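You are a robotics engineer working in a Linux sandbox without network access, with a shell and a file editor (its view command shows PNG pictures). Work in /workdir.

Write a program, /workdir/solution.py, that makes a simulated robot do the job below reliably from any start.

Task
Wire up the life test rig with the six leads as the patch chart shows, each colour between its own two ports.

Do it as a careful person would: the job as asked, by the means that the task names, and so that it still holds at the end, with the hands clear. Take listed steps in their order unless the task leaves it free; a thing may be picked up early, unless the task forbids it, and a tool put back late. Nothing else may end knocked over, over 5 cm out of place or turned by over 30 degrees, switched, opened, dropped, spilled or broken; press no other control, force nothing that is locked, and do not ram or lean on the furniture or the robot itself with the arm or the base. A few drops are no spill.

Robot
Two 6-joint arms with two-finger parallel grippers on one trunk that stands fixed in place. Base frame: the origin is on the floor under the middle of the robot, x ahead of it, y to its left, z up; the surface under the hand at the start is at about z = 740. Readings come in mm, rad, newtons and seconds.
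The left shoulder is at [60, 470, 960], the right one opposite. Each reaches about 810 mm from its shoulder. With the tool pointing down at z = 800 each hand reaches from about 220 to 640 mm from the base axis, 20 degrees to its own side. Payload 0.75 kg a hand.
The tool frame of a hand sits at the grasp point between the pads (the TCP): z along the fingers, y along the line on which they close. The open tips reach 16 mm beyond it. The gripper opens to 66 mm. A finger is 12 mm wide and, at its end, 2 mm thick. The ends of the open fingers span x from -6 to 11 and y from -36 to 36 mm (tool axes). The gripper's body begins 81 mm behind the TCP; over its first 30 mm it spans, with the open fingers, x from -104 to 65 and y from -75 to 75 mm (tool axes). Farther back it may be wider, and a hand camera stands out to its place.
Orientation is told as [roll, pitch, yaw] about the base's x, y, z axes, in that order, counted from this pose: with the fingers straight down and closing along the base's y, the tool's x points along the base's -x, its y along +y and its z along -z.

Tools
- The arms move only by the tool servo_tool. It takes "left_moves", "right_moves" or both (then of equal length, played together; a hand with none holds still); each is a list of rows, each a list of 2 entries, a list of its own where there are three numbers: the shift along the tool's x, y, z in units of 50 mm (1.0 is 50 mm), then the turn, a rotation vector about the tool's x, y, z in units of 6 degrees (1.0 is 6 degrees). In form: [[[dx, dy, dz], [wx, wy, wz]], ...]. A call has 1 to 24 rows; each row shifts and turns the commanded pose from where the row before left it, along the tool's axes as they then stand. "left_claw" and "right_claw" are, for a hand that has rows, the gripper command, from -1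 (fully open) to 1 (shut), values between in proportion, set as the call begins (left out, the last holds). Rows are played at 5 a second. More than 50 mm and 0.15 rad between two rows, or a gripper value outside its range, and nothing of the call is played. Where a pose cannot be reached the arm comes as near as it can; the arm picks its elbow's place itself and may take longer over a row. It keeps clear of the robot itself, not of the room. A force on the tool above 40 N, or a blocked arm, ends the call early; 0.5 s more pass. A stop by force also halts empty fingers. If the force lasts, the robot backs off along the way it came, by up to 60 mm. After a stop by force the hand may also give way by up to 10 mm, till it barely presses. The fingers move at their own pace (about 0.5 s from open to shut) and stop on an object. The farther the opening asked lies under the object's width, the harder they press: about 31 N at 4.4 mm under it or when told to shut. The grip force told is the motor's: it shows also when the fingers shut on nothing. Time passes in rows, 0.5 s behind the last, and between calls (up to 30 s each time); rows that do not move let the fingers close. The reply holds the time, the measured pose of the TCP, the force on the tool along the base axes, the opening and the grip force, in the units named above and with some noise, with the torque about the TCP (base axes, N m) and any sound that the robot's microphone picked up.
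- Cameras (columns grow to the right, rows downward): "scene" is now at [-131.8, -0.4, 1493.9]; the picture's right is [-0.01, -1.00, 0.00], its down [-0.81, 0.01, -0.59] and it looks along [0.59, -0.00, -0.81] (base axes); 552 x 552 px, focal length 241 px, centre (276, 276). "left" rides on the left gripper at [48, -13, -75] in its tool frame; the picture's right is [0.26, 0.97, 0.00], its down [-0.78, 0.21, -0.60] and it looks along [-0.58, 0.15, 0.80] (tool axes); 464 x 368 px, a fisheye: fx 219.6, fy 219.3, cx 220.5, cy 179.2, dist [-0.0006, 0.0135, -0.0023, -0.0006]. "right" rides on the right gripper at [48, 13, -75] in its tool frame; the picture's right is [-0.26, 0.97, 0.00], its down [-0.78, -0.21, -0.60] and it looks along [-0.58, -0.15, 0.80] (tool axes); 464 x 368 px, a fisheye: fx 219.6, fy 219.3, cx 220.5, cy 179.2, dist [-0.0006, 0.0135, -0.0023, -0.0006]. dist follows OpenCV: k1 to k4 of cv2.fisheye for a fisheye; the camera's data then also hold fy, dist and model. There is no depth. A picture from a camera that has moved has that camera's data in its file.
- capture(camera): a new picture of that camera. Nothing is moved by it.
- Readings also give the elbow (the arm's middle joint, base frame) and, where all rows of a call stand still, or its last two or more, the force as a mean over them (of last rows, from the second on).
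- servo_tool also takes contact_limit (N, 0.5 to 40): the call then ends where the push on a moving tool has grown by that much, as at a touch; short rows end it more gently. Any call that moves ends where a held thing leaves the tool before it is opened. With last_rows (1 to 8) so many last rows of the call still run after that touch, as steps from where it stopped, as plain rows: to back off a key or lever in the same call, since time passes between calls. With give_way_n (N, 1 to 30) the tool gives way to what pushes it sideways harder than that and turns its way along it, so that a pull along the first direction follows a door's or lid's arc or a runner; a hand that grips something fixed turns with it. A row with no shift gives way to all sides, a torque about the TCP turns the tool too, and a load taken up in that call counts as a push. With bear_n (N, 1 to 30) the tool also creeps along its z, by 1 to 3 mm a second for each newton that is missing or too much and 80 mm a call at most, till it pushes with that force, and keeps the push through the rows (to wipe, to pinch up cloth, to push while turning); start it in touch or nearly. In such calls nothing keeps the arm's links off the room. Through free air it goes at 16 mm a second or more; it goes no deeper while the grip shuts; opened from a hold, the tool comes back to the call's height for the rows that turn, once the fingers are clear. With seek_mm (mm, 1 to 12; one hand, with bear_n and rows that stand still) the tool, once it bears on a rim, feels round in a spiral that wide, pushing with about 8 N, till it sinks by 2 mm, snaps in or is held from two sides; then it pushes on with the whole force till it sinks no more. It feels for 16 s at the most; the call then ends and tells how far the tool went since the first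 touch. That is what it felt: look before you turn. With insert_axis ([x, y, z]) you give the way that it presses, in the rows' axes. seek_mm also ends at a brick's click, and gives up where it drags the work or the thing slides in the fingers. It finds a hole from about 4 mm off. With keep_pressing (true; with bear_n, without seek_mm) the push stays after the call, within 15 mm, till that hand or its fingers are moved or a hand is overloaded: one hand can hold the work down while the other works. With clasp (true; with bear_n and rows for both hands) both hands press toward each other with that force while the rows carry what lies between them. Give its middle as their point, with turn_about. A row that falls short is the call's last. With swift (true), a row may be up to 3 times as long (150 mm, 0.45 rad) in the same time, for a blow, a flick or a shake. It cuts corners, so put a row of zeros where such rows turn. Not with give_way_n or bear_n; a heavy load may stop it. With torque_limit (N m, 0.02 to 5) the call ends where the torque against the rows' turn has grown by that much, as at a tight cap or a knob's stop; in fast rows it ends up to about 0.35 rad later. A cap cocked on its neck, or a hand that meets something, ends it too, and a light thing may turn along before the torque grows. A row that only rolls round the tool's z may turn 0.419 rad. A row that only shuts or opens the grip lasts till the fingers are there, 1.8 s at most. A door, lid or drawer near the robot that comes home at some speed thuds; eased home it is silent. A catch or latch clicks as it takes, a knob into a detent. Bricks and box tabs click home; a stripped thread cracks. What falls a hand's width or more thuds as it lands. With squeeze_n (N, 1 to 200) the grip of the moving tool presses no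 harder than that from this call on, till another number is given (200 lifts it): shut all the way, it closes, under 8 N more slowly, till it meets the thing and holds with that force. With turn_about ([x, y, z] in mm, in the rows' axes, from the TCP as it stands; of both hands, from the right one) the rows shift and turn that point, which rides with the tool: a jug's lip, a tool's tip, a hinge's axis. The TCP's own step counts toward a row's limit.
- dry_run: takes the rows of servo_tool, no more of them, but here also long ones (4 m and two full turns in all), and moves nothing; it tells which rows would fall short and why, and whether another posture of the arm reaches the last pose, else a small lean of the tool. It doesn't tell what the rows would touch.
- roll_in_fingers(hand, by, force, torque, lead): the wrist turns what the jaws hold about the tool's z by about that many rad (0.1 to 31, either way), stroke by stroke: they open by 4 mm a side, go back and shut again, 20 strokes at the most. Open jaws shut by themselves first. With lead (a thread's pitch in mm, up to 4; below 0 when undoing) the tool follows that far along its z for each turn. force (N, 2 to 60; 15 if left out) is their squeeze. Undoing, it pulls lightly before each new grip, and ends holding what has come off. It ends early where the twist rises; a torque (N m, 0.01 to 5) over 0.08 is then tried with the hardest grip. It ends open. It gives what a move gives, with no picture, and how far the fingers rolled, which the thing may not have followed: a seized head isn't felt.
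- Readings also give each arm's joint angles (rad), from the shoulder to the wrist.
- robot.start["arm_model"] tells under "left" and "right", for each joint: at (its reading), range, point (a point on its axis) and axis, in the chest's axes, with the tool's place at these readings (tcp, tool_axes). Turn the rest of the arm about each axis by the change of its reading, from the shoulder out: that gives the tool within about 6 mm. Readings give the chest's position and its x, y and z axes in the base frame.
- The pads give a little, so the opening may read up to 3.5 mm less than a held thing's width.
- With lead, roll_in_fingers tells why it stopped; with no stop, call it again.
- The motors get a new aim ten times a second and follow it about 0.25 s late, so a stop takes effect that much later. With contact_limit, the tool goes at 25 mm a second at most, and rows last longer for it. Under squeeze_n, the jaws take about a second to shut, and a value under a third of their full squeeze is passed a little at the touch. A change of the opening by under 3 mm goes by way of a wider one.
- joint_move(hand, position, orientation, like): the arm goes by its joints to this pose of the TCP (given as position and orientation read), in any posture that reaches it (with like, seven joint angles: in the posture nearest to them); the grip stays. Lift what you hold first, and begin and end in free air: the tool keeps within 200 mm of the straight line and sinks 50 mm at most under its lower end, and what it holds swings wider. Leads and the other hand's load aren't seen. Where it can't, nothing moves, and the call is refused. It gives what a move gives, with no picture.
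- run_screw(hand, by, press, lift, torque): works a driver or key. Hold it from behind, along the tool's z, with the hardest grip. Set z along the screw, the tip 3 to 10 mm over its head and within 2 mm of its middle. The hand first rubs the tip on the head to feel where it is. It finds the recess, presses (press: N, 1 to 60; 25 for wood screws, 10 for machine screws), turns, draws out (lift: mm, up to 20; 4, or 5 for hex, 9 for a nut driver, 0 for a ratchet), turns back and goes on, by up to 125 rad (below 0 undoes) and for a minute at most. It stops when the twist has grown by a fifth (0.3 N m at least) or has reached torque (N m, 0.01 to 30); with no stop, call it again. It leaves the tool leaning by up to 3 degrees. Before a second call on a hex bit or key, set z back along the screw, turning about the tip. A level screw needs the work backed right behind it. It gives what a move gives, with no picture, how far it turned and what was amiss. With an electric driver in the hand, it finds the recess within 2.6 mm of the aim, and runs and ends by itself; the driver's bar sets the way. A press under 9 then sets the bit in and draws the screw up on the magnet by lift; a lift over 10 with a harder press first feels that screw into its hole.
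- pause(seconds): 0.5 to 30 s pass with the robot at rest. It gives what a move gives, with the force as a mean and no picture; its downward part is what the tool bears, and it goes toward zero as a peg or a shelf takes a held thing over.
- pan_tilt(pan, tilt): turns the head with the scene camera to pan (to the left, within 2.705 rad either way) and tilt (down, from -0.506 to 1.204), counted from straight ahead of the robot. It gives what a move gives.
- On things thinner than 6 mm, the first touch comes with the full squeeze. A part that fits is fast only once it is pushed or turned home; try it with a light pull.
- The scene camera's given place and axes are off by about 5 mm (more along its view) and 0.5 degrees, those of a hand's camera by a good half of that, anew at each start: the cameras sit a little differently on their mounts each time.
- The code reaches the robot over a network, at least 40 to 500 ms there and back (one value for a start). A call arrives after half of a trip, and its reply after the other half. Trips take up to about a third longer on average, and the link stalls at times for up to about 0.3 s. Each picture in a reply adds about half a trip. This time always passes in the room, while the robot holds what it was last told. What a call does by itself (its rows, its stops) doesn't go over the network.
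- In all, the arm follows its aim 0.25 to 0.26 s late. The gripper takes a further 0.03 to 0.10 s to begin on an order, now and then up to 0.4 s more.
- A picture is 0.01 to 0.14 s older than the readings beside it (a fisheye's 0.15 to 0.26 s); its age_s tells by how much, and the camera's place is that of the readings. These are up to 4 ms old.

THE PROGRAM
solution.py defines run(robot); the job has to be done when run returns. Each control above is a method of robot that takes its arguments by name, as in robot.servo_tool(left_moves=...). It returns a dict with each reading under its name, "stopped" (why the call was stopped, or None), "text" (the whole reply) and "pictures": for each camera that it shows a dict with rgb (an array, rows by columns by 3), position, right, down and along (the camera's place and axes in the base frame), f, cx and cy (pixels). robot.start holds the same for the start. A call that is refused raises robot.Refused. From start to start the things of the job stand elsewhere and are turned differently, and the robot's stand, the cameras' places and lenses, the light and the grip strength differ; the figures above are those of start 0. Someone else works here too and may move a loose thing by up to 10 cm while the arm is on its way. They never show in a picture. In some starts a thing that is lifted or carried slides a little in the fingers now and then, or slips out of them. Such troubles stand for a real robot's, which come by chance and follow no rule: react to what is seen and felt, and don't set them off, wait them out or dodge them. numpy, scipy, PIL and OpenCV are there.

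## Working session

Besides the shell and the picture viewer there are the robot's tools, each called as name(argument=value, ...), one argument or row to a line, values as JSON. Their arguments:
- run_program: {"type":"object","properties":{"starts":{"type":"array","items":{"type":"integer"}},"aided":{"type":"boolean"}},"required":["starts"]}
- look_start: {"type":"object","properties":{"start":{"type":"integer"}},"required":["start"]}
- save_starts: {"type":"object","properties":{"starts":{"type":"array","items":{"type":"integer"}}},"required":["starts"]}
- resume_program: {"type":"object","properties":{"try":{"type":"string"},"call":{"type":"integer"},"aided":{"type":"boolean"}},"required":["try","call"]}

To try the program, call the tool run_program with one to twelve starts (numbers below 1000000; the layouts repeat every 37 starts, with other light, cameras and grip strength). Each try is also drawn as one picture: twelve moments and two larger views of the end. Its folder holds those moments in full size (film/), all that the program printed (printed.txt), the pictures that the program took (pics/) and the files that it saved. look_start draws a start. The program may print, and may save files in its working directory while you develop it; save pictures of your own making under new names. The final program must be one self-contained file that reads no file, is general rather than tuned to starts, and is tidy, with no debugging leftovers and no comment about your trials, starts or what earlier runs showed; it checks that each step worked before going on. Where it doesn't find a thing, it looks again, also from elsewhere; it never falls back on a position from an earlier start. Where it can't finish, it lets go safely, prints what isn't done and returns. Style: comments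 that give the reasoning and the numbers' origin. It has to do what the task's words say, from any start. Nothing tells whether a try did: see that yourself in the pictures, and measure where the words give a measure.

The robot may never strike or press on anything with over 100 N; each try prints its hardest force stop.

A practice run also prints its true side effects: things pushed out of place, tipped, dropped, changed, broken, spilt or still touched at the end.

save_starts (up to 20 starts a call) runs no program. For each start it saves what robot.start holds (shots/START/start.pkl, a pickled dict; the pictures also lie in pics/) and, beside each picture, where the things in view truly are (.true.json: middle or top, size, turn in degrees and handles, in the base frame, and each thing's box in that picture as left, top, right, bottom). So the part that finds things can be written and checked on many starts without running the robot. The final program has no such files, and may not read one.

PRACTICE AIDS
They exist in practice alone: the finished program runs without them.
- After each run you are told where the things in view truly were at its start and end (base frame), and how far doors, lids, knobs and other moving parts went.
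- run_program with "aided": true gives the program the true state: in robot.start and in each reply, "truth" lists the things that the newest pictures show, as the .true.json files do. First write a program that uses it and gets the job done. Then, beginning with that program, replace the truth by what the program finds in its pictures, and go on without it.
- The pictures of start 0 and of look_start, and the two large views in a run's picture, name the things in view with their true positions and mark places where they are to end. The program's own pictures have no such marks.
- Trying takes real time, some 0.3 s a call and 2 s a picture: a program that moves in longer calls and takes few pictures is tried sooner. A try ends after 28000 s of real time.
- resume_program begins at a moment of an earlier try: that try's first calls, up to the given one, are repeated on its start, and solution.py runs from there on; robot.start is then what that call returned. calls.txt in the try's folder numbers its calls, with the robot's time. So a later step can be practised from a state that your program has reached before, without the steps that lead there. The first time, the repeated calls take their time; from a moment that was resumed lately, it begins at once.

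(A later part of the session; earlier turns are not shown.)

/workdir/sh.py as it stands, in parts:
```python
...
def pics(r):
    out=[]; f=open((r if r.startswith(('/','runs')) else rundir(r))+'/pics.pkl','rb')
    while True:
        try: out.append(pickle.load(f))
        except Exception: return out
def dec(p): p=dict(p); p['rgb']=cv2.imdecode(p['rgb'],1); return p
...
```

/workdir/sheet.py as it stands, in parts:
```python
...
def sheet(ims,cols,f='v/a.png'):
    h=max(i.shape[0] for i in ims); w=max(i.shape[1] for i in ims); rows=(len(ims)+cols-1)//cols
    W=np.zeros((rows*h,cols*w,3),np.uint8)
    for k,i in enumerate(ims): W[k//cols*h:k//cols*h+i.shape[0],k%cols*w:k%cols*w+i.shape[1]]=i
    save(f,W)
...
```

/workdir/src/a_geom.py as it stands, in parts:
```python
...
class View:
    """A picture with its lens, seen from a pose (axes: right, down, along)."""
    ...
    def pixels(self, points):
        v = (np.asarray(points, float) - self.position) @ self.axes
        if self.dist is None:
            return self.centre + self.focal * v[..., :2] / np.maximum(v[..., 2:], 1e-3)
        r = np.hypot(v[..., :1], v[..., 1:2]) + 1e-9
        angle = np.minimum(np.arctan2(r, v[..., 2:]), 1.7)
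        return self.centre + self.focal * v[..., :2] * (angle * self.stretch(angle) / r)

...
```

```bash
cd /workdir; cat src/g_hand.py src/h_held.py src/e_plug.py; head -n 24 runs/026_start7/log.txt | cut -c1-520
```

```text
# ---------------------------------------------------------------------------
# The hand, and what stands in its way.
# ---------------------------------------------------------------------------
FINGERTIP = 16.0  # beyond the TCP
# A lying plug is taken with the hand leaning back over its cable. At 37 degrees the bracket on
# the hand's back clears the bench then, and the camera clears the panels once the plug is upright.
TILT = rad(37)
JAWS = 27  # opening for a plug: 7 mm to spare a side, and the next plug lies 25 mm off
HOVER = 40  # from this height the hand takes its last look at a plug and comes straight down


@functools.lru_cache(None)
def hand_shape(sign, opening):
    """The hand's convex parts in its own axes, and points spread over them.

    Fingers, camera, rail, motor and bracket, as measured in pictures of one hand by the other.
    """
    finger = np.r_[corners((-6, 7), (0, 2), (FINGERTIP,)), corners((-21, 21), (2, 24), (-32,)),
                   corners((-30, 30), (2, 29), (-62,)), corners((-22, 22), (4, 29), (-85,))] + [0, opening / 2, 0]
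    parts = [finger, finger * [1, -1, 1], corners((42, 66), (13 * sign - 10, 13 * sign + 10), (-93, -73)),
             corners((-32, 30), (-77, 77), (-112, -79)), corners((-36, 30), (-36, 36), (-235, -112)),
             corners((-110, -32), (-26, 26), (-148, -96))]
    cloud = np.array([a + (b - a) * t for part in parts for a, b in itertools.combinations(part, 2) for t in np.linspace(0, 1, 7)])
    solids = [Solid(part) for part in parts]
    # Only points on the parts' edges matter, and one for each 8 mm of them.
    cloud = cloud[np.any([(np.abs(solid.heights(cloud)) < 0.01).sum(1) * (solid.gap(cloud) < 0.01) > 1 for solid in solids], axis=0)]
    return solids, np.concatenate([*parts, cloud[np.unique(np.round(cloud / 8), axis=0, return_index=True)[1]]])


class Fingers:
    """What a hand's own fingers hide from its camera."""

    def __init__(self, arm):
        self.tcp, self.axes = arm.pose()
        self.parts = hand_shape(arm.sign, round(arm.reading("opening")))[0][:2]

    def hides(self, eye, points):
        eye, points = (eye - self.tcp) @ self.axes, (points - self.tcp) @ self.axes
        # The camera's place on the hand is known to about 3 mm.
        return np.any([part.hides(eye, points, 3.0) for part in self.parts], axis=0)


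class Socket:
    """A port, the colour that the chart gives it, and whether its plug is in."""

    def __init__(self, box, name):
        self.box, self.name, self.colour, self.filled = box, name, None, False
        self.hold = None  # the arm, its joint angles and the grip with which the plug was let go here

    def __str__(self):
        return f"{self.colour} lead in {self.box.name} {self.name}"

    @property
    def place(self):
        return self.box.port(self.name)

    def outline(self):
        """Points on a plug that stands here."""
        return self.place + np.r_[corners((-6.5, 0, 6.5), (-6.5, 0, 6.5), (15, BODY)), corners((-3, 3), (-3, 3), (BODY + 10,))]


class Bench:
    """The boxes, their sockets, the chart and the robot's own stand."""

    def __init__(self, boxes):
        self.boxes, self.chart, self.solids = boxes, None, []
        self.sockets = [Socket(box, name) for box in boxes for name in box.ports]

    def rebuild(self):
        self.solids = [Solid(box.to_base(corners(*[(-d / 2, d / 2) for d in box.size[:2]], (-box.size[2], 0)))) for box in self.boxes]
        # The chart is placed by the head camera alone, so it is taken 15 mm nearer and wider.
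        sheet = on_sheet(self.chart - [15, 0, 0], corners((-SHEET[0] / 2 - 15, SHEET[0] / 2 + 15), (0, SHEET[1] + 15), (0,))[:, :2])
        self.solids.append(Solid(np.r_[sheet, sheet * [1, 1, 0] + TABLE * UP]))
        # The robot's stand is 95 mm higher than the bench and ends 175 mm ahead of its middle.
        self.solids.append(Solid(corners((-300, 180), (-800, 800), (600, 838))))

    def clearance(self, arm, tcp, axes, opening):
        """How far a hand in one or many poses stays from boxes, chart, stand and the plugs that are in."""
        parts, cloud = hand_shape(arm.sign, opening)
        cloud = tcp[..., None, :] + cloud @ np.swapaxes(axes, -1, -2)
        points = [box.to_base(corners(*[(-d / 2, d / 2) for d in box.size[:2]], (0,))) for box in self.boxes]
        points = (np.concatenate(points + [s.outline() for s in self.sockets if s.filled]) - tcp[..., None, :]) @ axes
        return np.min([solid.gap(cloud).min(-1) for solid in self.solids] + [part.gap(points).min(-1) for part in parts], axis=0)


class Grip:
    """A plug in the fingers: its pin's tip and direction in the tool's axes."""

    def __init__(self, tip, along):
        self.tip, self.along = np.array(tip, float), unit(np.array(along, float))


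class Grasp:
    """A way to take a lying plug: the fingertips stand on the bench on either side of its middle. The camera
    is on the pin's side (turn 0) or the cable's (turn pi), and the hand leans away from the camera by `tilt`."""

    def __init__(self, arm, turn=0.0, tilt=TILT):
        self.arm, self.tilt, self.axes = arm, tilt, tool_axes(np.pi + turn, tilt)
        self.for_plugging = turn == 0 and tilt == TILT

    def pose(self, place, angle, lift=0.0):
        axes = np.stack([heading(angle), heading(angle + np.pi / 2), heading(angle) * 0 + UP], -1) @ self.axes
        # A leaning finger stands on its corner, 6 mm off its middle.
        return place - FINGERTIP * axes[..., 2] + (6 * abs(np.sin(self.tilt)) - THICK / 2 + lift) * UP, axes

    def joints(self, plug, lift):
        q, reached = self.arm.joints_for(*self.pose(plug.place, plug.angle, lift), spare=0)
        if not reached:
            raise Trouble("the plug lies out of reach")
        return q

    def possible(self, bench, places, angles, spare=SPARE, room=6):
        """For which of these lying plugs the arm reaches this grasp, with room for the hand on its way down."""
        poses = [self.pose(np.array(places), np.array(angles), lift) for lift in (0, HOVER)]
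        (low, low_ok), (high, high_ok) = (self.arm.joints_for(*pose, spare) for pose in poses)
        fits = low_ok & high_ok & (norm(high - low, axis=1) < 1)
        for tcp, axes in poses:
            for part in np.array_split(np.flatnonzero(fits), fits.sum() // 200 + 1):
                fits[part] = bench.clearance(self.arm, tcp[part], axes[part], JAWS) > room
        return fits

    def grip(self, plug, tcp, axes):
        """The grip that the hand gets on a plug if it closes in this pose."""
        # That the fingertips stand on the bench fixes the height better than the readings do. Plugs
        # seen seated in their ports show that they then sit 2.9 mm farther up the pads than drawn.
        height = self.pose(plug.place, plug.angle)[0][2] - 2.9
        return Grip((plug.tip - np.r_[tcp[:2], height]) @ axes * [1, 0, 1], heading(plug.angle) @ axes * [1, 0, 1])


def upright_posture(bench, arm, socket):
    """The best joint angles for pushing a plug into a socket, and their merit (-inf if there are none)."""
    grasp, plug = Grasp(arm), Plug(None, np.zeros(3), 0.0, 1.0)
    grip, best = grasp.grip(plug, *grasp.pose(plug.place, plug.angle)), (None, -np.inf)
    for yaw in np.arange(-1.2, 1.21, 0.08):
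        axes = tool_axes(yaw, TILT - np.pi / 2)
        q, reached = arm.joints_for(socket.place - axes @ grip.tip, axes)
        if reached:
            room = bench.clearance(arm, *arm.pose(arm.bring(q, grip.tip, socket.place - PIN * UP)), 20)
            # A bent elbow and a bent wrist are steadier; a straight wrist spins the forearm at the least change of pose.
            merit = min(room, 7) / 2 + 4 * min(q[2], 1.1) + 4 * min(q[4], 0.6) - 0.3 * abs(q[3]) - 0.5 * abs(yaw - socket.box.pose[2])
            if room > 2 and max(abs(q[3]), abs(q[5])) < 2.6 and merit > best[1]:
                best = (q, merit)
    return best
def held_edges(near):
    """Stretches of a held plug's outline, as seen from the side `near` of the fingers' middle plane.

    Points count along the plug from its tip, across it, and toward the camera; the body's edges are
    rounded by about 1 mm. Gives the points and a weight for each stretch.
    """
    edges = [((-14.5, a, 6), (-14.5, b, 6), 1.0) for a, b in ((-5, -2), (2, 5))]
    edges += [((-43.7, a, 6), (-43.7, b, 6), 0.6) for a, b in ((-5.3, -4), (4, 5.3))]
    edges += [((-0.2, -0.7, 0), (-0.2, 0.7, 0), 0.7)]
    for side in (-1, 1):
        rim = (6.1 * side, -5 * side * near)
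        edges += [((a, *rim), (b, *rim), 0.7) for a, b in ((-16, -22), (-24, -32), (-35, -42))]
        edges += [((-3, 1.8 * side, 0), (-10, 1.8 * side, 0), 1.0), ((-46, 3.3 * side, 0), (-53, 2.6 * side, 0), 0.5)]
    return np.array([np.linspace(a, b, 7) for a, b, _ in edges]), np.array([edge[2] for edge in edges])


def measure_grip(view, tcp, axes, grip, slack):
    """Where the plug sits in the fingers, from its outline; `slack` is how far it may lie off, along and
    across itself. Its distance from the camera stays as it is. Gives the grip and the outline's contrast."""
    frame = np.array([grip.along, [0, 1, 0], unit(np.cross([0, 1, 0], grip.along))])
    points, weights = held_edges(np.sign(((view.position - tcp) @ axes - grip.tip)[1]))
    points = tcp + (grip.tip + points @ frame) @ axes.T
    lines = unit(view.pixels(points[:, -1]) - view.pixels(points[:, 0]))
    light = cv2.GaussianBlur(view.rgb.astype(np.float32), (0, 0), 0.7)
    step = 0.25
    shifts = level_grid((0, 0), step * np.round(np.add(slack, step) / step), 0, step)
    where = points.reshape(-1, 3) + shifts.reshape(-1, 1, 3) @ frame @ axes.T
    # Slopes are averaged with their signs, so that print behind the plug cancels out.
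    right, down = (view.sample(cv2.Sobel(light, cv2.CV_32F, 1 - k, k) / 8, where).reshape(-1, *points.shape).mean(2) for k in (0, 1))
    score = (np.sqrt(norm(right * lines[:, 1:] - down * lines[:, :1], axis=2) + 1) @ weights / weights.sum()).reshape(shifts.shape[:2])
    likely = (score * (1 - 0.06 * np.sum((shifts[..., :2] / slack) ** 2, -1)))[1:-1, 1:-1]
    y, x = np.add(np.unravel_index(likely.argmax(), likely.shape), 1)
    shift = shifts[0, 0] - step * np.r_[peak_of(score, y, x)[::-1], 0]
    return Grip(grip.tip + shift @ frame, grip.along), float(score[y, x])
# ---------------------------------------------------------------------------
# Plugs lying about. Measured in close pictures: a pin of 14 x 4 mm, a body of
# 30 x 13 x 13 mm and a tail of 10 mm, on a cable 4 mm thick.
# ---------------------------------------------------------------------------
PIN, BODY, THICK = 14.0, 30.0, 13.0
# log(red / green) and log(blue / green) of each plastic against the mat. Shade leaves them alone.
HUES = {"red": (1.1, 0.0), "yellow": (0.3, -0.95), "blue": (-0.45, 0.75), "green": (-0.65, -0.3), "grey": (0.13, 0.08)}


class Plug:
    """A plug lying flat: the middle of its body and the direction of its pin."""

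    def __init__(self, colour, place, angle, score):
        self.colour, self.place, self.angle, self.score = colour, np.array(place, float), angle, score

    @property
    def tip(self):
        return self.place + (BODY / 2 + PIN) * heading(self.angle)


def colour_evidence(rgb, seen, step, pixel):
    """For each lead's colour, a map of how much a level view looks like it (0 to 1)."""
    light = np.log(cv2.GaussianBlur(rgb, (0, 0), 0.6) + 6)
    hue = light[..., [0, 2]] - light[..., 1:2]
    hue -= np.median(hue[seen], axis=0)
    maps = {}
    for colour, direction in HUES.items():
        size, (u, v) = norm(direction), unit(np.array(direction))
        maps[colour] = np.clip((hue @ [u, v] - 1.2 * np.abs(hue @ [-v, u]) - min(0.04, 0.12 * size)) / (0.85 * size), 0, 1)
    # White and black share the hue of grey, and are lighter and no lighter than the mat round them.
    plain = maps.pop("grey") * np.clip(1.3 - 3 * np.max(list(maps.values()), axis=0), 0, 1)
    grey = light.mean(2)
    grey = np.where(seen, grey, np.median(grey[seen]))
    grey = (grey - cv2.medianBlur((grey * 45).astype(np.uint8), 2 * int(22 / step) + 1) / 45).astype(np.float32)
    maps["white"] = np.clip((grey - 0.05) / 0.7, 0, 1) * np.minimum(2 * plain, 1)
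    # The cameras' sharpening draws a dark line, two pixels wide, round light things.
    halo = cv2.dilate(cv2.GaussianBlur(grey, (0, 0), 2.5 / step), np.ones([2 * int(2.5 * pixel / step) + 1] * 2))
    maps["black"] = plain * np.clip(0.6 - 3 * grey, 0, 1) * np.clip(2.2 - 3 * halo, 0, 1)
    return {colour: (m * seen).astype(np.float32) for colour, m in maps.items()}


def plug_pattern(angle, step, blur, colour):
    """Maps centred on a plug's body: its shape, the part that counts, and the room before its pin."""
    own = level_grid((0, 0), [step * (44 // step)] * 2, 0, step / 2) @ rot_z(angle)
    s, t = own[..., 0], np.abs(own[..., 1])
    behind = -s - BODY / 2
    shape = (np.abs(s) < BODY / 2) & (t < THICK / 2 + 0.5) | (behind > 0) & (t < np.maximum(4 - 0.15 * behind, 2))
    # The steel pin has the hue of the white and black plugs.
    shape = shape + {"white": 0.5, "black": 0.3}.get(colour, 0) * ((s > BODY / 2) & (s < BODY / 2 + PIN) & (t < 2))
    shape = cv2.GaussianBlur(shape.astype(np.float32), (0, 0), 2 * blur / step)
    maps = shape, (s > -40) & (s < 34) & (t < 13 + blur), (s > 28) & (s < 42) & (t < 5)
    return [m[::2, ::2].ravel().astype(np.float32) for m in maps]


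class Ground:
    """A level patch of a picture, as a map of the leads' colours. `cover` hides parts of it."""

    def __init__(self, view, centre, half, cover, level=TABLE):
        z = level + THICK / 2
        self.pixel = norm(np.r_[centre[:2], z] - view.position) / view.focal[0]
        self.step = float(np.clip(0.7 * self.pixel, 1.0, 2.2))
        self.grid = level_grid(centre[:2], np.add(half, 44), z, self.step)
        self.seen = view.shows(view.pixels(self.grid), 2)
        coarse = self.grid[1::2, 1::2]
        hidden = np.any([solid.hides(view.position, coarse) for solid in cover], axis=0).astype(np.uint8)
        self.seen &= cv2.resize(hidden, self.seen.shape[::-1], interpolation=cv2.INTER_NEAREST) == 0
        self.seen[0, 0] = True
        self.evidence = colour_evidence(view.sample(view.rgb, self.grid).astype(np.float32), self.seen, self.step, self.pixel)

    def at(self, image, points):
        cells = (self.grid[0, 0, :2] - np.asarray(points)[..., :2]) / self.step
        return ndimage.map_coordinates(image, np.moveaxis(cells, -1, 0), order=1, mode="nearest")

    def clutter(self, points, blur, but=None):
        """How much of the ground round these points is covered by leads."""
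        leads = np.max([m for colour, m in self.evidence.items() if colour != but], axis=0)
        return self.at(cv2.GaussianBlur(np.clip(2 * leads - 0.3, 0, 1), (0, 0), blur / self.step), points)

    def plugs(self, colour):
        """The plugs of a colour that lie here, the likeliest first."""
        evidence, step = self.evidence[colour], self.step
        angles = np.arange(0, 2 * np.pi, rad(10))
        shape, mask, room = np.stack([plug_pattern(a, step, 0.5 + 0.55 * self.pixel, colour) for a in angles], -1)
        edge = int(44 // step)
        windows = [np.lib.stride_tricks.sliding_window_view(m, [2 * edge + 1] * 2) for m in (evidence, self.seen.astype(np.float32))]
        places = np.argwhere(cv2.GaussianBlur(evidence, (0, 0), 4 / step)[edge:-edge, edge:-edge] > 0.2)
        scores = np.zeros((len(angles), *evidence.shape), np.float32)
        for part in np.array_split(places, len(places) // 500 + 1):
            e, v = (w[part[:, 0], part[:, 1]].reshape(len(part), len(mask)) for w in windows)
            # Correlation over the seen part only. A match counts less if it is faint, if it is half
            # hidden, or if it goes on beyond the pin, as a cable or a crack does.
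            count, sum_e, sum_s = v @ mask + 1, e @ mask, v @ (shape * mask)
            together = e @ (shape * mask) - sum_e * sum_s / count
            spread_e = np.maximum(e ** 2 @ mask - sum_e ** 2 / count, 0) + 0.002 * count
            spread_s = np.maximum(v @ (shape ** 2 * mask) - sum_s ** 2 / count, 1)
            strength = np.maximum(together / spread_s, 1e-3)
            shown = np.minimum(sum_s / (shape * mask).sum(0), count / mask.sum(0) + 0.2)
            goes_on = e @ room / (v @ room + 1) / strength
            scores[:, part[:, 0] + edge, part[:, 1] + edge] = (
                together / np.sqrt(spread_e * spread_s) * np.minimum(strength / 0.45, 1) ** 0.5
                * np.minimum(shown + 0.1, 1) * np.clip(1.05 - 0.6 * goes_on, 0.7, 1)).T
        best, found = scores.max(0), []
        for y, x in np.argwhere((best == cv2.dilate(best, np.ones([2 * int(9 / step) + 1] * 2))) & (best > 0.45)):
            k = scores[:, y, x].argmax()
            around = scores[np.arange(k - 1, k + 2) % len(angles), y - 1:y + 2, x - 1:x + 2].max(axis=(1, 2))
            angle = angles[k] + rad(10) * vertex(*around)
            place = self.grid[0, 0] - step * np.r_[peak_of(best, y, x)[::-1], 0]
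            found.append(Plug(colour, place, wrap(angle), float(best[y, x])))
        found.sort(key=lambda plug: -plug.score)
        # A weaker match that overlaps a plug is that plug's tail or pin.
        return [p for i, p in enumerate(found) if not any(
            np.all(np.abs((p.place - o.place) @ rot_z(o.angle))[:2] < [32, 10]) for o in found[:i])]


def front_edge(view, start):
    """Where the bench's dark rim, or the robot's stand before it, ends the ground in front of x = start."""
    grid = level_grid((start - 160, 0), (160, 250), TABLE, 4.0)
    rows = np.median(view.sample(view.grey(), grid), axis=1)
    dark = np.flatnonzero(rows[4:] < 0.72 * rows[:-4])
    return grid[dark[0] + 3 if len(dark) else 20, 0, 0]
    #1 [2.1] l n=0 (292 499 1015) F (10.0 1.00 4.0) op 66.10  
    #2 [3.6] r n=0 (292 -498 1016) F (10.0 0.00 4.0) op 66.00  
    #4 [5.6] l n=0 (286 505 1013) F (10.0 2.00 4.0) op 66.10  
    #5 [6.4] r n=0 (291 -493 1016) F (6.0 -1.00 -1.00) op 66.00  
335 840 (-1.36 0.90 1.17 1.10 1.05 -1.81) every row is in reach
320 840 (-1.39 0.89 1.19 1.10 1.07 -1.83) every row is in reach
310 840 (-1.40 0.88 1.20 1.10 1.08 -1.84) every row is in reach
300 840 (-1.42 0.88 1.21 1.10 1.09 -1.86) every row is in reach
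285 840 (-1.45 0.87 1.23 1.09 1.11 -1.88) every row is in reach
260 840 (-1.50 0.86 1.24 1.08 1.14 -1.91) every row is in reach
335 806 (-1.36 0.97 1.16 1.14 1.02 -1.87) every row is in reach
320 806 (-1.39 0.96 1.18 1.13 1.04 -1.89) every row is in reach
310 806 (-1.40 0.95 1.19 1.13 1.05 -1.90) every row is in reach
300 806 (-1.42 0.95 1.20 1.13 1.06 -1.92) every row is in reach
285 806 (-1.45 0.94 1.22 1.12 1.08 -1.94) every row is in reach
260 806 (-1.50 0.93 1.23 1.11 1.11 -1.97) left hand would fall short: row 3 (row 3: the arm would meet the robot's body; short by 35.0 mm and 0.0 rad; no clear posture reaches the last pose from here; it does with the tool turned by [0.07, 0.524, 0.017] rad about the base axes)
    #18 pic 0 scene 
scene blue [[(244 126) -2.97 0.94] [(234 154) -2.87 0.87] [(436 200) 0.98 0.47]]
    #19 [11.0] l n=13 (270 110 879) F (-4.0 7.0 2.00) op 66.10  
    #20 [11.8] l n=1 (269 110 878) F (-3.0 7.0 3.0) op 66.10  
    #21 pic 1 left inspect
inspect left (244 126 746) [[(246 127) -2.97 0.95] [(224 153) -2.93 0.90]]
    #22 [16.3] l n=11 (247 130 797) F (2.00 -3.0 4.0) op 27.20  
    #23 [17.0] l n=1 (246 130 797) F (1.00 -3.0 4.0) op 27.20  
```

```bash
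cd /workdir; cat sh.py lg.py rep.py; sed -n 24,60p runs/026_start7/log.txt | cut -c1-200; python sh.py 0.9 3 26_7 3 4 5 6 8 11
```

```text
import sys,glob,pickle,cv2,numpy as np
from sheet import sheet
def rundir(r):
    if '_' in r: a,b=r.split('_'); return f'/workdir/runs/{int(a):03d}_start{b}'
    return glob.glob(f'/workdir/runs/{int(r):03d}_*')[0]
def pics(r):
    out=[]; f=open((r if r.startswith(('/','runs')) else rundir(r))+'/pics.pkl','rb')
    while True:
        try: out.append(pickle.load(f))
        except Exception: return out
def dec(p): p=dict(p); p['rgb']=cv2.imdecode(p['rgb'],1); return p
if __name__=='__main__':
    from lib0 import project
    sc=float(sys.argv[1]); cols=int(sys.argv[2]); ims=[]
    for a in sys.argv[3:]:
        if '_' in a: P=pics(a); r=a; continue
        for i in (range(*map(int,a.split(':'))) if ':' in a else [int(a)]):
            if i>=len(P): break
            p=dec(P[i]); im=p['rgb']
            if p['cam']=='scene':
                c=project(p,[400,50,780]).astype(int); im=cv2.resize(im[c[1]-95:c[1]+55,c[0]-95-30:c[0]+95+30],(464,int(464*150/250)),interpolation=cv2.INTER_CUBIC)
            else: im=im[::-1,::-1]
            im=cv2.resize(im,None,fx=sc,fy=sc,interpolation=cv2.INTER_CUBIC)
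            cv2.putText(im,f"{r} {i%len(P)} {p['cam'][0]} {p['tag']}",(5,14),0,0.5,(255,255,0),2); ims.append(im)
    sheet(ims,cols)
import sys,glob,re
# lg.py RUN_START from to [all]: log lines between call numbers
r,s=sys.argv[1].split('_'); a,b=int(sys.argv[2]),int(sys.argv[3]); n=0
for l in open(f'/workdir/runs/{int(r):03d}_start{s}/log.txt'):
    m=re.match(r'    #(\d+)',l)
    if m: n=int(m[1])
    if a<=n<=b and (len(sys.argv)>4 or ' n=' not in l or 'STOP' in l or 'heard' in l): print(l.rstrip()[:200])
import sys,glob,re
for d in sorted(glob.glob(f'/workdir/runs/{int(sys.argv[1]):03d}_*'),key=lambda s:int(s.split('start')[-1])):
    if len(sys.argv)>2 and d.split('start')[-1] not in sys.argv[2:]: continue
    out=d.split('start')[-1]+':'; n=''
    for l in open(d+'/log.txt'):
        w=l.split()
        if l.startswith('    #'): n=w[0]
        if l.startswith('plan'): out+=f' |{n} {w[1][:3]} {w[4][0]}{w[5][:3]} '+w[6][0].upper()+('' if l.strip().endswith('None') else 'stage')
        elif l.startswith('TROUBLE'): out+=f' !!{n} '+l[8:48].strip()+'!!'
        elif l.startswith(('CRASH','END','NOTE','CAP','SHAKE','AUDIT')) or re.match(r'\w*Error',l): out+=' '+l.strip()[:70]
        elif l.startswith('PECK'): out+=f' ok({float(w[-1]):.0f})' if w[2]=='True' else f' x{float(w[3]):.0f}'
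        elif 'swept' in l: out+=' sw'
        elif 'STOP' in l: out+=' STOP'+w[0]
    print(out)
    #23 [17.0] l n=1 (246 130 797) F (1.00 -3.0 4.0) op 27.20  
    #24 pic 2 left hover
hover [[(-0.42 0.32) -0.00 0.96] [(17.6 -24.9) 0.04 0.68]]
    #25 [18.7] l n=2 (246 133 777) F (0.00 -1.00 4.0) op 27.20  
    #26 [19.4] l n=1 (246 133 765) F (0.00 -2.00 5.0) op 27.20  
    #27 [20.7] l n=3 (246 132 756) F (1.00 3.0 20.0) op 27.80  
    #28 [21.4] l n=1 (246 133 756) F (-2.00 6.0 2.00) op 26.80  
touch (-0.44 -0.02 -0.37)
    #29 [22.4] l n=1 (246 133 756) F (2.00 -1.00 2.00) op 11.80  
top (-1.08 -0.04 1.01 0.04 1.68 0.01)
    #30 [26.5] l n=17 (242 142 1273) F (-4.0 8.0 -13.0) op 11.80  
    #31 pic 3 scene hang
    #33 pic 4 scene hang
    #35 pic 5 scene hang
    #37 [32.1] l n=7 (298 264 1260) F (6.0 -7.0 10.0) op 11.80  
    #38 pic 6 scene carry
    #39 pic 7 scene carry
    #40 pic 8 scene carry
    #41 pic 9 scene carry
    #42 pic 10 scene carry
    #43 [37.8] l n=22 (366 -68 907) F (-8.0 14.0 -1.00) op 11.80  
    #44 pic 11 scene laid
    #45 [38.7] l n=1 (366 -69 907) F (-8.0 14.0 0.00) op 11.80  
    #46 pic 12 left laid
```

View /workdir/v/a.png

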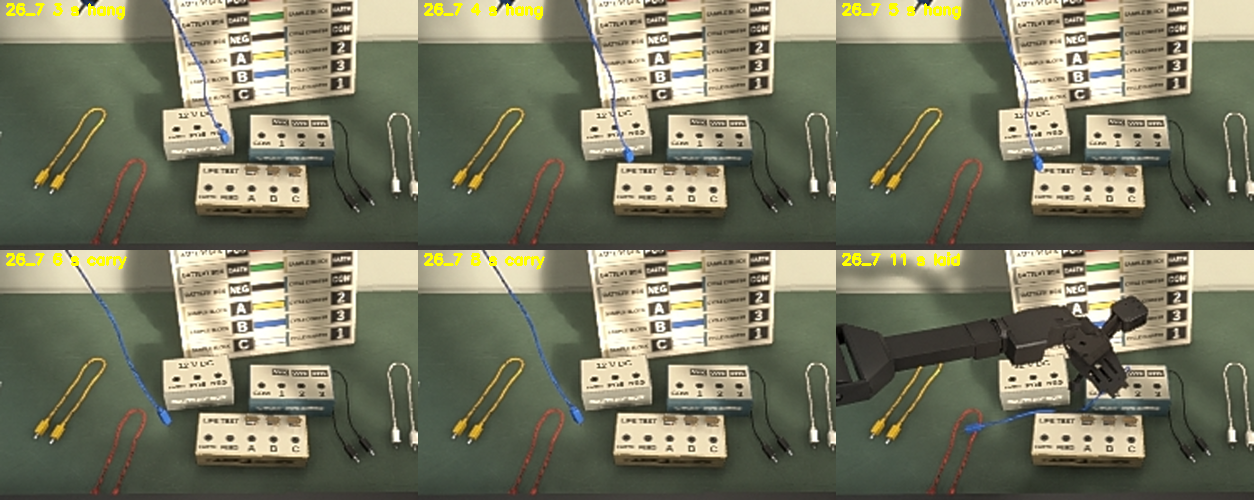

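```bash
cd /workdir; cat src/c_box.py src/d_survey.py; cat fake.py t_smoke.py t_maps.py
```

```text
class Box:
    """One of the three units. Its own axes: x to the back, y to the left, origin mid-panel."""

    def __init__(self, name, size, pitch, row, ports, ink):
        self.name, self.size, self.ink = name, np.array(size, float), ink
        middle = (len(ports) - 1) / 2
        self.ports = {p: np.array([row, (middle - i) * pitch, 0.0]) for i, p in enumerate(ports)}
        self.pose = np.zeros(3)  # x, y and yaw
        # A mark is a word, a port or a display: letters under 2.5 mm apart run together.
        words = cv2.dilate((ink > 0.5).astype(np.uint8), np.ones((1, int(2.5 * INK_SCALE)), np.uint8))
        self.marks = []
        for x, y, w, h, _ in cv2.connectedComponentsWithStats(words)[2][1:]:
            centre = (np.array(ink.shape) / 2 - [y + h / 2, x + w / 2]) / INK_SCALE
            self.marks.append((np.r_[centre, 0.0], np.array([h + 5 * INK_SCALE, w + 2.5 * INK_SCALE, 0]) / 2 / INK_SCALE))

    @property
    def top(self):
        return TABLE + self.size[2]

    def to_base(self, points, pose=None):
        x, y, yaw = self.pose if pose is None else pose
        return np.asarray(points) @ rot_z(yaw).T + [x, y, self.top]

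    def to_own(self, points):
        return (np.asarray(points) - [*self.pose[:2], self.top]) @ rot_z(self.pose[2])

    def port(self, name):
        return self.to_base(self.ports[name])

    def distance(self, points):
        """How far points lie outside the box's outline, seen from above (negative inside)."""
        over = np.abs(self.to_own(points)[..., :2]) - self.size[:2] / 2
        return norm(np.maximum(over, 0), axis=-1) + np.minimum(over.max(-1), 0)

    def ink_at(self, own):
        place = (np.array(self.ink.shape) - 1) / 2 - own[..., :2] * INK_SCALE
        return cv2.remap(self.ink, place[..., ::-1].astype(np.float32), None, cv2.INTER_LINEAR)


def vertex(a, b, c):
    return float(np.clip((a - c) / (2 * (a - 2 * b + c) - 1e-9), -0.5, 0.5))


def peak_of(score, y, x):
    """The place of a local maximum, to a fraction of a pixel."""
    return np.array([x + vertex(*score[y, x - 1:x + 2]), y + vertex(*score[y - 1:y + 2, x])])


RING = np.array([[a, b, 0] for a in (-1, 0, 1) for b in (-1, 0, 1) if a or b], float)


def match_marks(view, boxes, reach, keep=1):
    """Look for each mark within `reach` pixels of where this view should show it.

    Gives (box, the mark's place on it, pixel, correlation), for up to `keep` places a mark.
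    A mark that a finger, a lead or a plug covers correlates badly and drops out.
    """
    border = reach + 2
    grey = cv2.copyMakeBorder(cv2.GaussianBlur(view.grey(), (0, 0), 0.6), *[border] * 4, cv2.BORDER_REPLICATE)
    found = []
    for box in boxes:
        if view.position[2] < box.top + 15:
            continue
        for centre, half in box.marks:
            outline = view.pixels(box.to_base(centre + RING * half))
            if not view.shows(outline, 1).all() or min(cv2.minAreaRect(outline.astype(np.float32))[1]) < 4.5:
                continue
            (x0, y0), (x1, y1) = np.floor(outline.min(0)).astype(int), np.ceil(outline.max(0)).astype(int) + 1
            fine = 2 if (x1 - x0) * (y1 - y0) > 900 else 4
            grid = np.meshgrid(*[(np.arange(a * fine, b * fine) + 0.5) / fine - 0.5 for a, b in ((x0, x1), (y0, y1))])
            own = box.to_own(view.on_level(np.stack(grid, -1), box.top))
            inside = np.all(np.abs(own - centre)[..., :2] < half[:2], -1).astype(np.float32)
            patch, mask = (cv2.resize(a, (x1 - x0, y1 - y0), interpolation=cv2.INTER_AREA)
                           for a in (box.ink_at(own) * inside, inside))
            patch = 1 - cv2.GaussianBlur(patch, (0, 0), 0.85, borderType=cv2.BORDER_CONSTANT)
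            area = grey[y0 + 1:y1 + 2 * border - 1, x0 + 1:x1 + 2 * border - 1]
            score = cv2.matchTemplate(area, patch, cv2.TM_CCOEFF_NORMED, mask=(mask > 0.7).astype(np.float32))
            score = np.nan_to_num(score, nan=0, posinf=0, neginf=0)
            tops = (score == cv2.dilate(score, np.ones((5, 5)))) & (score > 0.62) & (score < 1.001)
            places = sorted(np.argwhere(tops[1:-1, 1:-1]) + 1, key=lambda p: -score[p[0], p[1]])
            for y, x in places[:keep]:
                pixel = view.pixels(box.to_base(centre)) + peak_of(score, y, x) - (reach + 1)
                found.append((box, centre, pixel, float(score[y, x])))
    return found


def pixel_error(correlation):
    """A clean match is good to a quarter pixel; a partly covered one to about one."""
    return 0.2 + 3.0 * (1 - np.asarray(correlation))


def solve(residuals, spread, start=None, rounds=8, scale=2.0):
    """Least squares with a Gaussian prior round zero, in which outliers count less and less.

    `residuals` gives one row per observation, in units of its error; `spread` holds the
    prior's standard deviations. Gives the solution and its covariance.
    """
    spread = np.asarray(spread, float)
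    x = np.zeros(len(spread)) if start is None else np.array(start, float) / spread
    for k in range(rounds):
        r = residuals(x * spread)
        jac = np.stack([(residuals((x + 1e-3 * e) * spread) - r) / 1e-3 for e in np.eye(len(x))], -1)
        width = scale * max(1, 2 ** (rounds - 4 - k))
        weight = 1 / (1 + (r * r).mean(1) / width ** 2)
        info = np.einsum("n,nki,nkj->ij", weight, jac, jac) + np.eye(len(x))
        x = x - np.linalg.solve(info, np.einsum("n,nki,nk->i", weight, jac, r) + x)
    return x * spread, np.linalg.inv(info) * np.outer(spread, spread)


def common_turn(view, found, tolerance):
    """The turn of the camera that most matches agree on, tried from pairs of them."""
    want = unit(np.array([b.to_base(c) for b, c, _, _ in found]) - view.position)
    seen = view.rays([f[2] for f in found])
    mark = np.unique(want.round(6), axis=0, return_inverse=True)[1].ravel()
    worth = np.array([f[3] for f in found]) - 0.5
    best, answer = 0, None
    pairs = np.argwhere(np.triu((np.abs(np.arccos(np.clip(want @ want.T, -1, 1)) - np.arccos(np.clip(seen @ seen.T, -1, 1)))
                                 < tolerance) & (want @ want.T < np.cos(0.12))))
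    for pair in sorted(pairs, key=lambda p: -worth[p].sum())[:600]:
        u, _, vt = np.linalg.svd(want[pair].T @ seen[pair])
        turn = u @ np.diag([1, 1, np.linalg.det(u @ vt)]) @ vt
        fit = worth * np.maximum(0, 1 - (norm(seen @ turn.T - want, axis=1) / tolerance) ** 2)
        total = ndimage.maximum(fit, mark, np.unique(mark)).sum()
        if total > best and np.trace(turn) > 1 + 2 * np.cos(0.3):
            best, answer = total, (vector_of(turn), [f for f, w in zip(found, fit) if w > 0])
    return answer


def locate(view, boxes, shift, turn, trust=None):
    """Correct a view's pose by the print on the boxes.

    `shift` and `turn` tell how far off the pose may be. Gives the corrected view, the matches
    that bear it out and the pose's covariance, or None. With `trust`, marks on other boxes than
    that one count less, because the boxes' places are known less well than their print.
    """
    spread = np.r_[[shift] * 3, [turn] * 3]
    reach = int(view.focal[0] * (2.5 * turn + 2 * shift / 120)) + 3
    found = match_marks(view, boxes, min(reach, 60), keep=3)
    agreed = common_turn(view, found, 0.02 + shift / 400) if len(found) > 2 else None
    if agreed is None:
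        return None
    change, found = np.r_[0, 0, 0, agreed[0]], agreed[1]
    for reach in (7, 3, 2, 0):
        if len(found) < 3:
            return None
        points = np.array([b.to_base(c) for b, c, _, _ in found])
        pixels = np.array([f[2] for f in found])
        error = pixel_error([f[3] for f in found])[:, None]
        error = error + np.array([[0.4 * (trust is not None and f[0] is not trust)] for f in found])
        change, cov = solve(lambda c: (view.moved(c).pixels(points) - pixels) / error, spread, change)
        if reach:
            found = match_marks(view.moved(change), boxes, reach)
    view = view.moved(change)
    found = [f for f, miss in zip(found, norm(view.pixels(points) - pixels, axis=1)) if miss < 1.5]
    return (view, found, cov) if len(found) >= 4 else None


def level_grid(centre, half, z, step):
    """Points of a level rectangle, laid out as a map: x up, y to the left."""
    xs, ys = (c + np.arange(h, -h - 1e-6, -step) for c, h in zip(centre, half))
    return np.stack(np.broadcast_arrays(xs[:, None], ys[None, :], float(z)), -1)


def spot_box(view, box, step=2.5):
    """Find a box's panel in a picture of the head camera. Gives the correlation and the pose."""
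    grid = level_grid((520, 0), (330, 520), box.top, step)
    seen = np.log(view.sample(view.grey(), grid) + 10)
    # Only the print is compared, not the light that falls on it.
    seen = seen - cv2.GaussianBlur(seen, (0, 0), 12 / step)
    best = (-1.0, None)
    patch = level_grid((0, 0), [step * (box.size[1] / 2 // step + 12)] * 2, 0, step / 4)
    for yaw in np.arange(-0.6, 0.61, 0.03):
        own = patch @ rot_z(yaw)
        over = (np.abs(own[..., :2]) - box.size[:2] / 2).max(-1)
        # Ink gives back about a fifth of the panel's light, what lies round it about half; the
        # camera's pixels are about 4 mm wide there.
        light = np.where(over < 0, 1 - 0.8 * box.ink_at(own), 0.5).astype(np.float32)
        light = np.log(cv2.GaussianBlur(light, (0, 0), 2.6 * 4 / step)[::4, ::4])
        light, mask = light - cv2.GaussianBlur(light, (0, 0), 12 / step), (over < 3)[::4, ::4].astype(np.float32)
        score = np.nan_to_num(cv2.matchTemplate(seen, light, cv2.TM_CCOEFF_NORMED, mask=mask), nan=0, posinf=0, neginf=0)
        y, x = np.unravel_index(score.argmax(), score.shape)
        if best[0] < score[y, x] < 1:
            best = (float(score[y, x]), np.r_[grid[y + len(light) // 2, x + len(light) // 2, :2], yaw])
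    return best
class Survey:
    """The boxes' poses and both arms' errors, fitted together to the print seen by the hands."""

    def __init__(self, boxes, arms):
        self.boxes, self.arms, self.sights = boxes, arms, []
        self.first = np.array([b.pose for b in boxes])
        self.estimate = np.zeros(3 * len(boxes) + len(arms) * len(ARM_SPREAD))

    def add(self, arm, view, found):
        owners = np.array([self.boxes.index(f[0]) for f in found])
        own, pixels = np.array([f[1] for f in found]), np.array([f[2] for f in found])
        points = np.array([b.to_base(c) for b, c, _, _ in found])
        # Beyond the fitted errors a camera's pose scatters by about 1 mm and 0.3 degrees, which
        # moves all marks of one picture together.
        scatter = np.stack([(view.moved(d).pixels(points) - view.pixels(points)).ravel()
                            for d in np.diag([1.0] * 3 + [0.005] * 3)], -1)
        cov = np.diag(np.repeat(pixel_error([f[3] for f in found]), 2) ** 2) + scatter @ scatter.T
        self.sights.append((arm, arm.q.copy(), view.picture, owners, own, pixels, np.linalg.inv(np.linalg.cholesky(cov))))

    def split(self, x):
        return self.first + x[:self.first.size].reshape(-1, 3), x[self.first.size:].reshape(len(self.arms), -1)

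    def misses(self, x):
        poses, errors = self.split(x)
        rows = []
        for arm, q, picture, owners, own, pixels, whiten in self.sights:
            points = np.stack([b.to_base(own, p) for b, p in zip(self.boxes, poses)])[owners, np.arange(len(own))]
            seen = arm.view(picture, q, errors[self.arms.index(arm)]).pixels(points)
            rows.append((whiten @ (seen - pixels).ravel()).reshape(-1, 2))
        return np.concatenate(rows)

    def fit(self, rounds=8):
        # The head camera placed the boxes to about 10 mm and 3 degrees.
        spread = np.r_[np.tile([10, 10, 0.05], len(self.boxes)), np.tile(ARM_SPREAD, len(self.arms))]
        self.estimate = solve(self.misses, spread, self.estimate, rounds)[0]
        poses, errors = self.split(self.estimate)
        for box, pose in zip(self.boxes, poses):
            box.pose = pose
        for arm, error in zip(self.arms, errors):
            arm.error = error
# kinematic stand-in for smoke tests of the planning code (no pictures of its own)
import pickle
from dev import *
import dev
class Fake:
    class Refused(Exception): pass
    def __init__(s,start=1):
        s.start=pickle.load(open(f'/workdir/shots/{start}/start.pkl','rb')); s.r=dict(s.start); s.r['text']=''; s.r['stopped']=None
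        s.sh={h:np.add(s.r['chest position'],s.r['arm_model'][h]['point'][1]) for h in('left','right')}; s.pose={}; s.rowsn=0
    def put(s,h,p,R):
        sign=1 if h=='right' else -1
        q=posture(p-s.sh[h],R); s.pose[h]=(p,R)
        if np.isnan(q).any(): print('fake: unreachable'); return
        yaw,pitch,roll=Rotation.from_matrix(R@tool_axes(0)).as_euler('ZYX')
        s.r=dict(s.r); s.r[h+'_position']=list(p); s.r[h+'_orientation']=[roll,pitch,yaw]; s.r[h+'_joint angles']=[sign*q[0],q[1],0,q[2],sign*q[3],q[4],sign*q[5]]
    def joint_move(s,hand,position,orientation,like=None):
        s.put(hand,np.array(position),tool_axes(orientation[2],orientation[1],orientation[0])); return s.r
    def servo_tool(s,**k):
        for h in('left','right'):
            if h+'_moves' in k:
                p,R=s.pose[h]
                assert 1<=len(k[h+'_moves'])<=24
                for a,b in k[h+'_moves']:
                    assert norm(a)<=1 and norm(b)*rad(6)<=0.15,(a,b)
                    p=p+R@np.array(a)*50; R=R@rot_of(np.array(b)*rad(6)); s.rowsn+=1
                s.put(h,p,R)
                if h+'_claw' in k: s.r[h+'_opening']=max(33*(1-k[h+'_claw']),12)
        s.r['clock']=s.rowsn/5
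        return s.r
def cell_from(state,start=1):
    link=Link(Fake(start)); cell=Cell(link,mk())
    for a in cell.arms: a.jump(cell.park_pose(a))
    restore(cell,state)
    for a in cell.arms: a.jump(cell.park_pose(a)); cell.parked.add(a)
    return cell
from fake import *
from sh import pics,dec
import time
class LL:
    def say(s,*a): print(*map(fmt,a))
    def keep(s): pass
dev.L=LL()
for r in ['22_4','22_6','22_9','22_12']:
    d=glob.glob('/workdir/runs/022_start'+r[3:])[0]
    st=sorted(glob.glob(d+'/state*.pkl'),key=lambda s:int(s.split('state')[-1][:-4]))[0]
    cell=cell_from(st,int(r[3:])); job=Job(cell)
    P=[p for p in pics(r) if p['cam']=='scene']; v=View(dec(P[1])).moved(cell.head_shift)
    t=time.process_time(); job.ground=Ground(v,(450,30),(260,600),cell.bench.solids); print('ground',time.process_time()-t)
    for col in reversed(cell.rows):
        t=time.process_time()
        pl=[p for p in job.ground.plugs(col)[:2]]
        plan=job.plan(pl,job.ground)
        if not plan: print(col,'NONE'); continue
        plug,socket,grasp,laid,taker=plan
        print(r,socket,grasp.arm.side,plug.place,round(plug.angle,2),grasp.tilt,laid and (laid.place,laid.angle,taker.side),'cpu %.1f'%(time.process_time()-t))
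        t=time.process_time(); c0=cell.link.readings['clock']
        try:
            cell.travel(grasp.arm,grasp.joints(plug,HOVER),opening=JAWS); job.touch_down(grasp,plug); grasp.arm.play([grasp.arm.aim],opening=0); cell.held=grasp
            grip=grasp.grip(plug,*grasp.arm.pose())
            if laid:
                job.lay(laid); grasp=Grasp(taker); plug=laid
                cell.travel(grasp.arm,grasp.joints(plug,HOVER),opening=JAWS); job.touch_down(grasp,plug); grasp.arm.play([grasp.arm.aim],opening=0); cell.held=grasp
                grip=grasp.grip(plug,*grasp.arm.pose())
            ins=Insertion(cell,grasp.arm,socket,grip); ins.sight=lambda s:None
            ins.approach(job.overhead(col,socket.place)); print('  off',ins.off(ins.tip()))
            ins.release()
        except Trouble as e: print('TROUBLE',e); job.let_go(col)
        print('   move cpu %.1f sim %.1f'%(time.process_time()-t,cell.link.readings['clock']-c0))
import sys
from sh import *
from dev import *
ims=[]
for a in sys.argv[3:]:
    r,i=a.split(':'); P=[p for p in pics(r) if p['cam']=='scene']; p=dec(P[int(i)]); v=View(p,*p['view'])
    g=level_grid((450,60),(270,620),TABLE+5,float(sys.argv[1])); im=np.ascontiguousarray(cv2.remap(v.rgb,v.pixels(g).astype(np.float32),None,cv2.INTER_CUBIC))
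    cv2.putText(im,a,(3,12),0,0.45,(255,255,0),1); ims.append(im)
sheet(ims,int(sys.argv[2]))
```

```bash
cd /workdir; python t_maps.py 2.6 3 25_1:0 25_2:0 25_3:0 25_4:0 25_5:0 25_6:0 25_7:0 25_8:0 25_9:0 25_10:0 25_11:0 25_12:0
```

```text
(no output)
```

View /workdir/v/a.png

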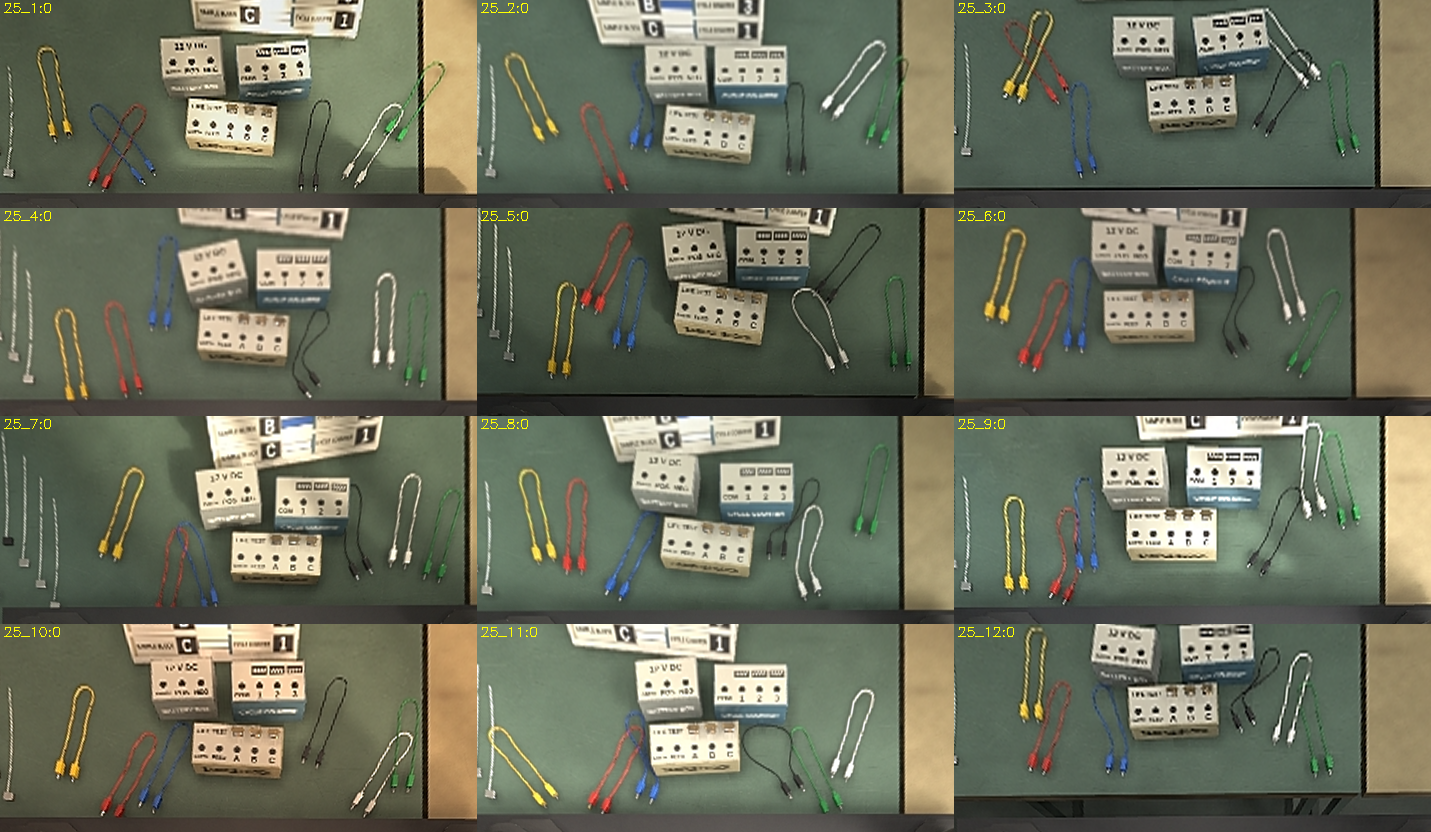

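```bash
cd /workdir; python - <<'E'
from sh import *
from dev import *
ims=[]
for s in (1,3,5,6,10,11):
    P=pics(f'25_{s}'); S=[p for p in P if p['cam']=='scene']
    seen=set()
    for p in S:
        n=sum(p.get('filled') or [0])
        if n in(2,4,6) and n not in seen:
            seen.add(n); p=dec(p); v=View(p,*p['view'])
            c=v.pixels(np.array([470,40,790.])).astype(int); im=cv2.resize(p['rgb'][c[1]-55:c[1]+45,c[0]-65:c[0]+65],None,fx=2.7,fy=2.7,interpolation=cv2.INTER_CUBIC)
            cv2.putText(im,f'{s} {n}',(3,14),0,0.5,(255,255,0),2); ims.append(im)
sheet(ims,4)
E
```

```text
(no output)
```

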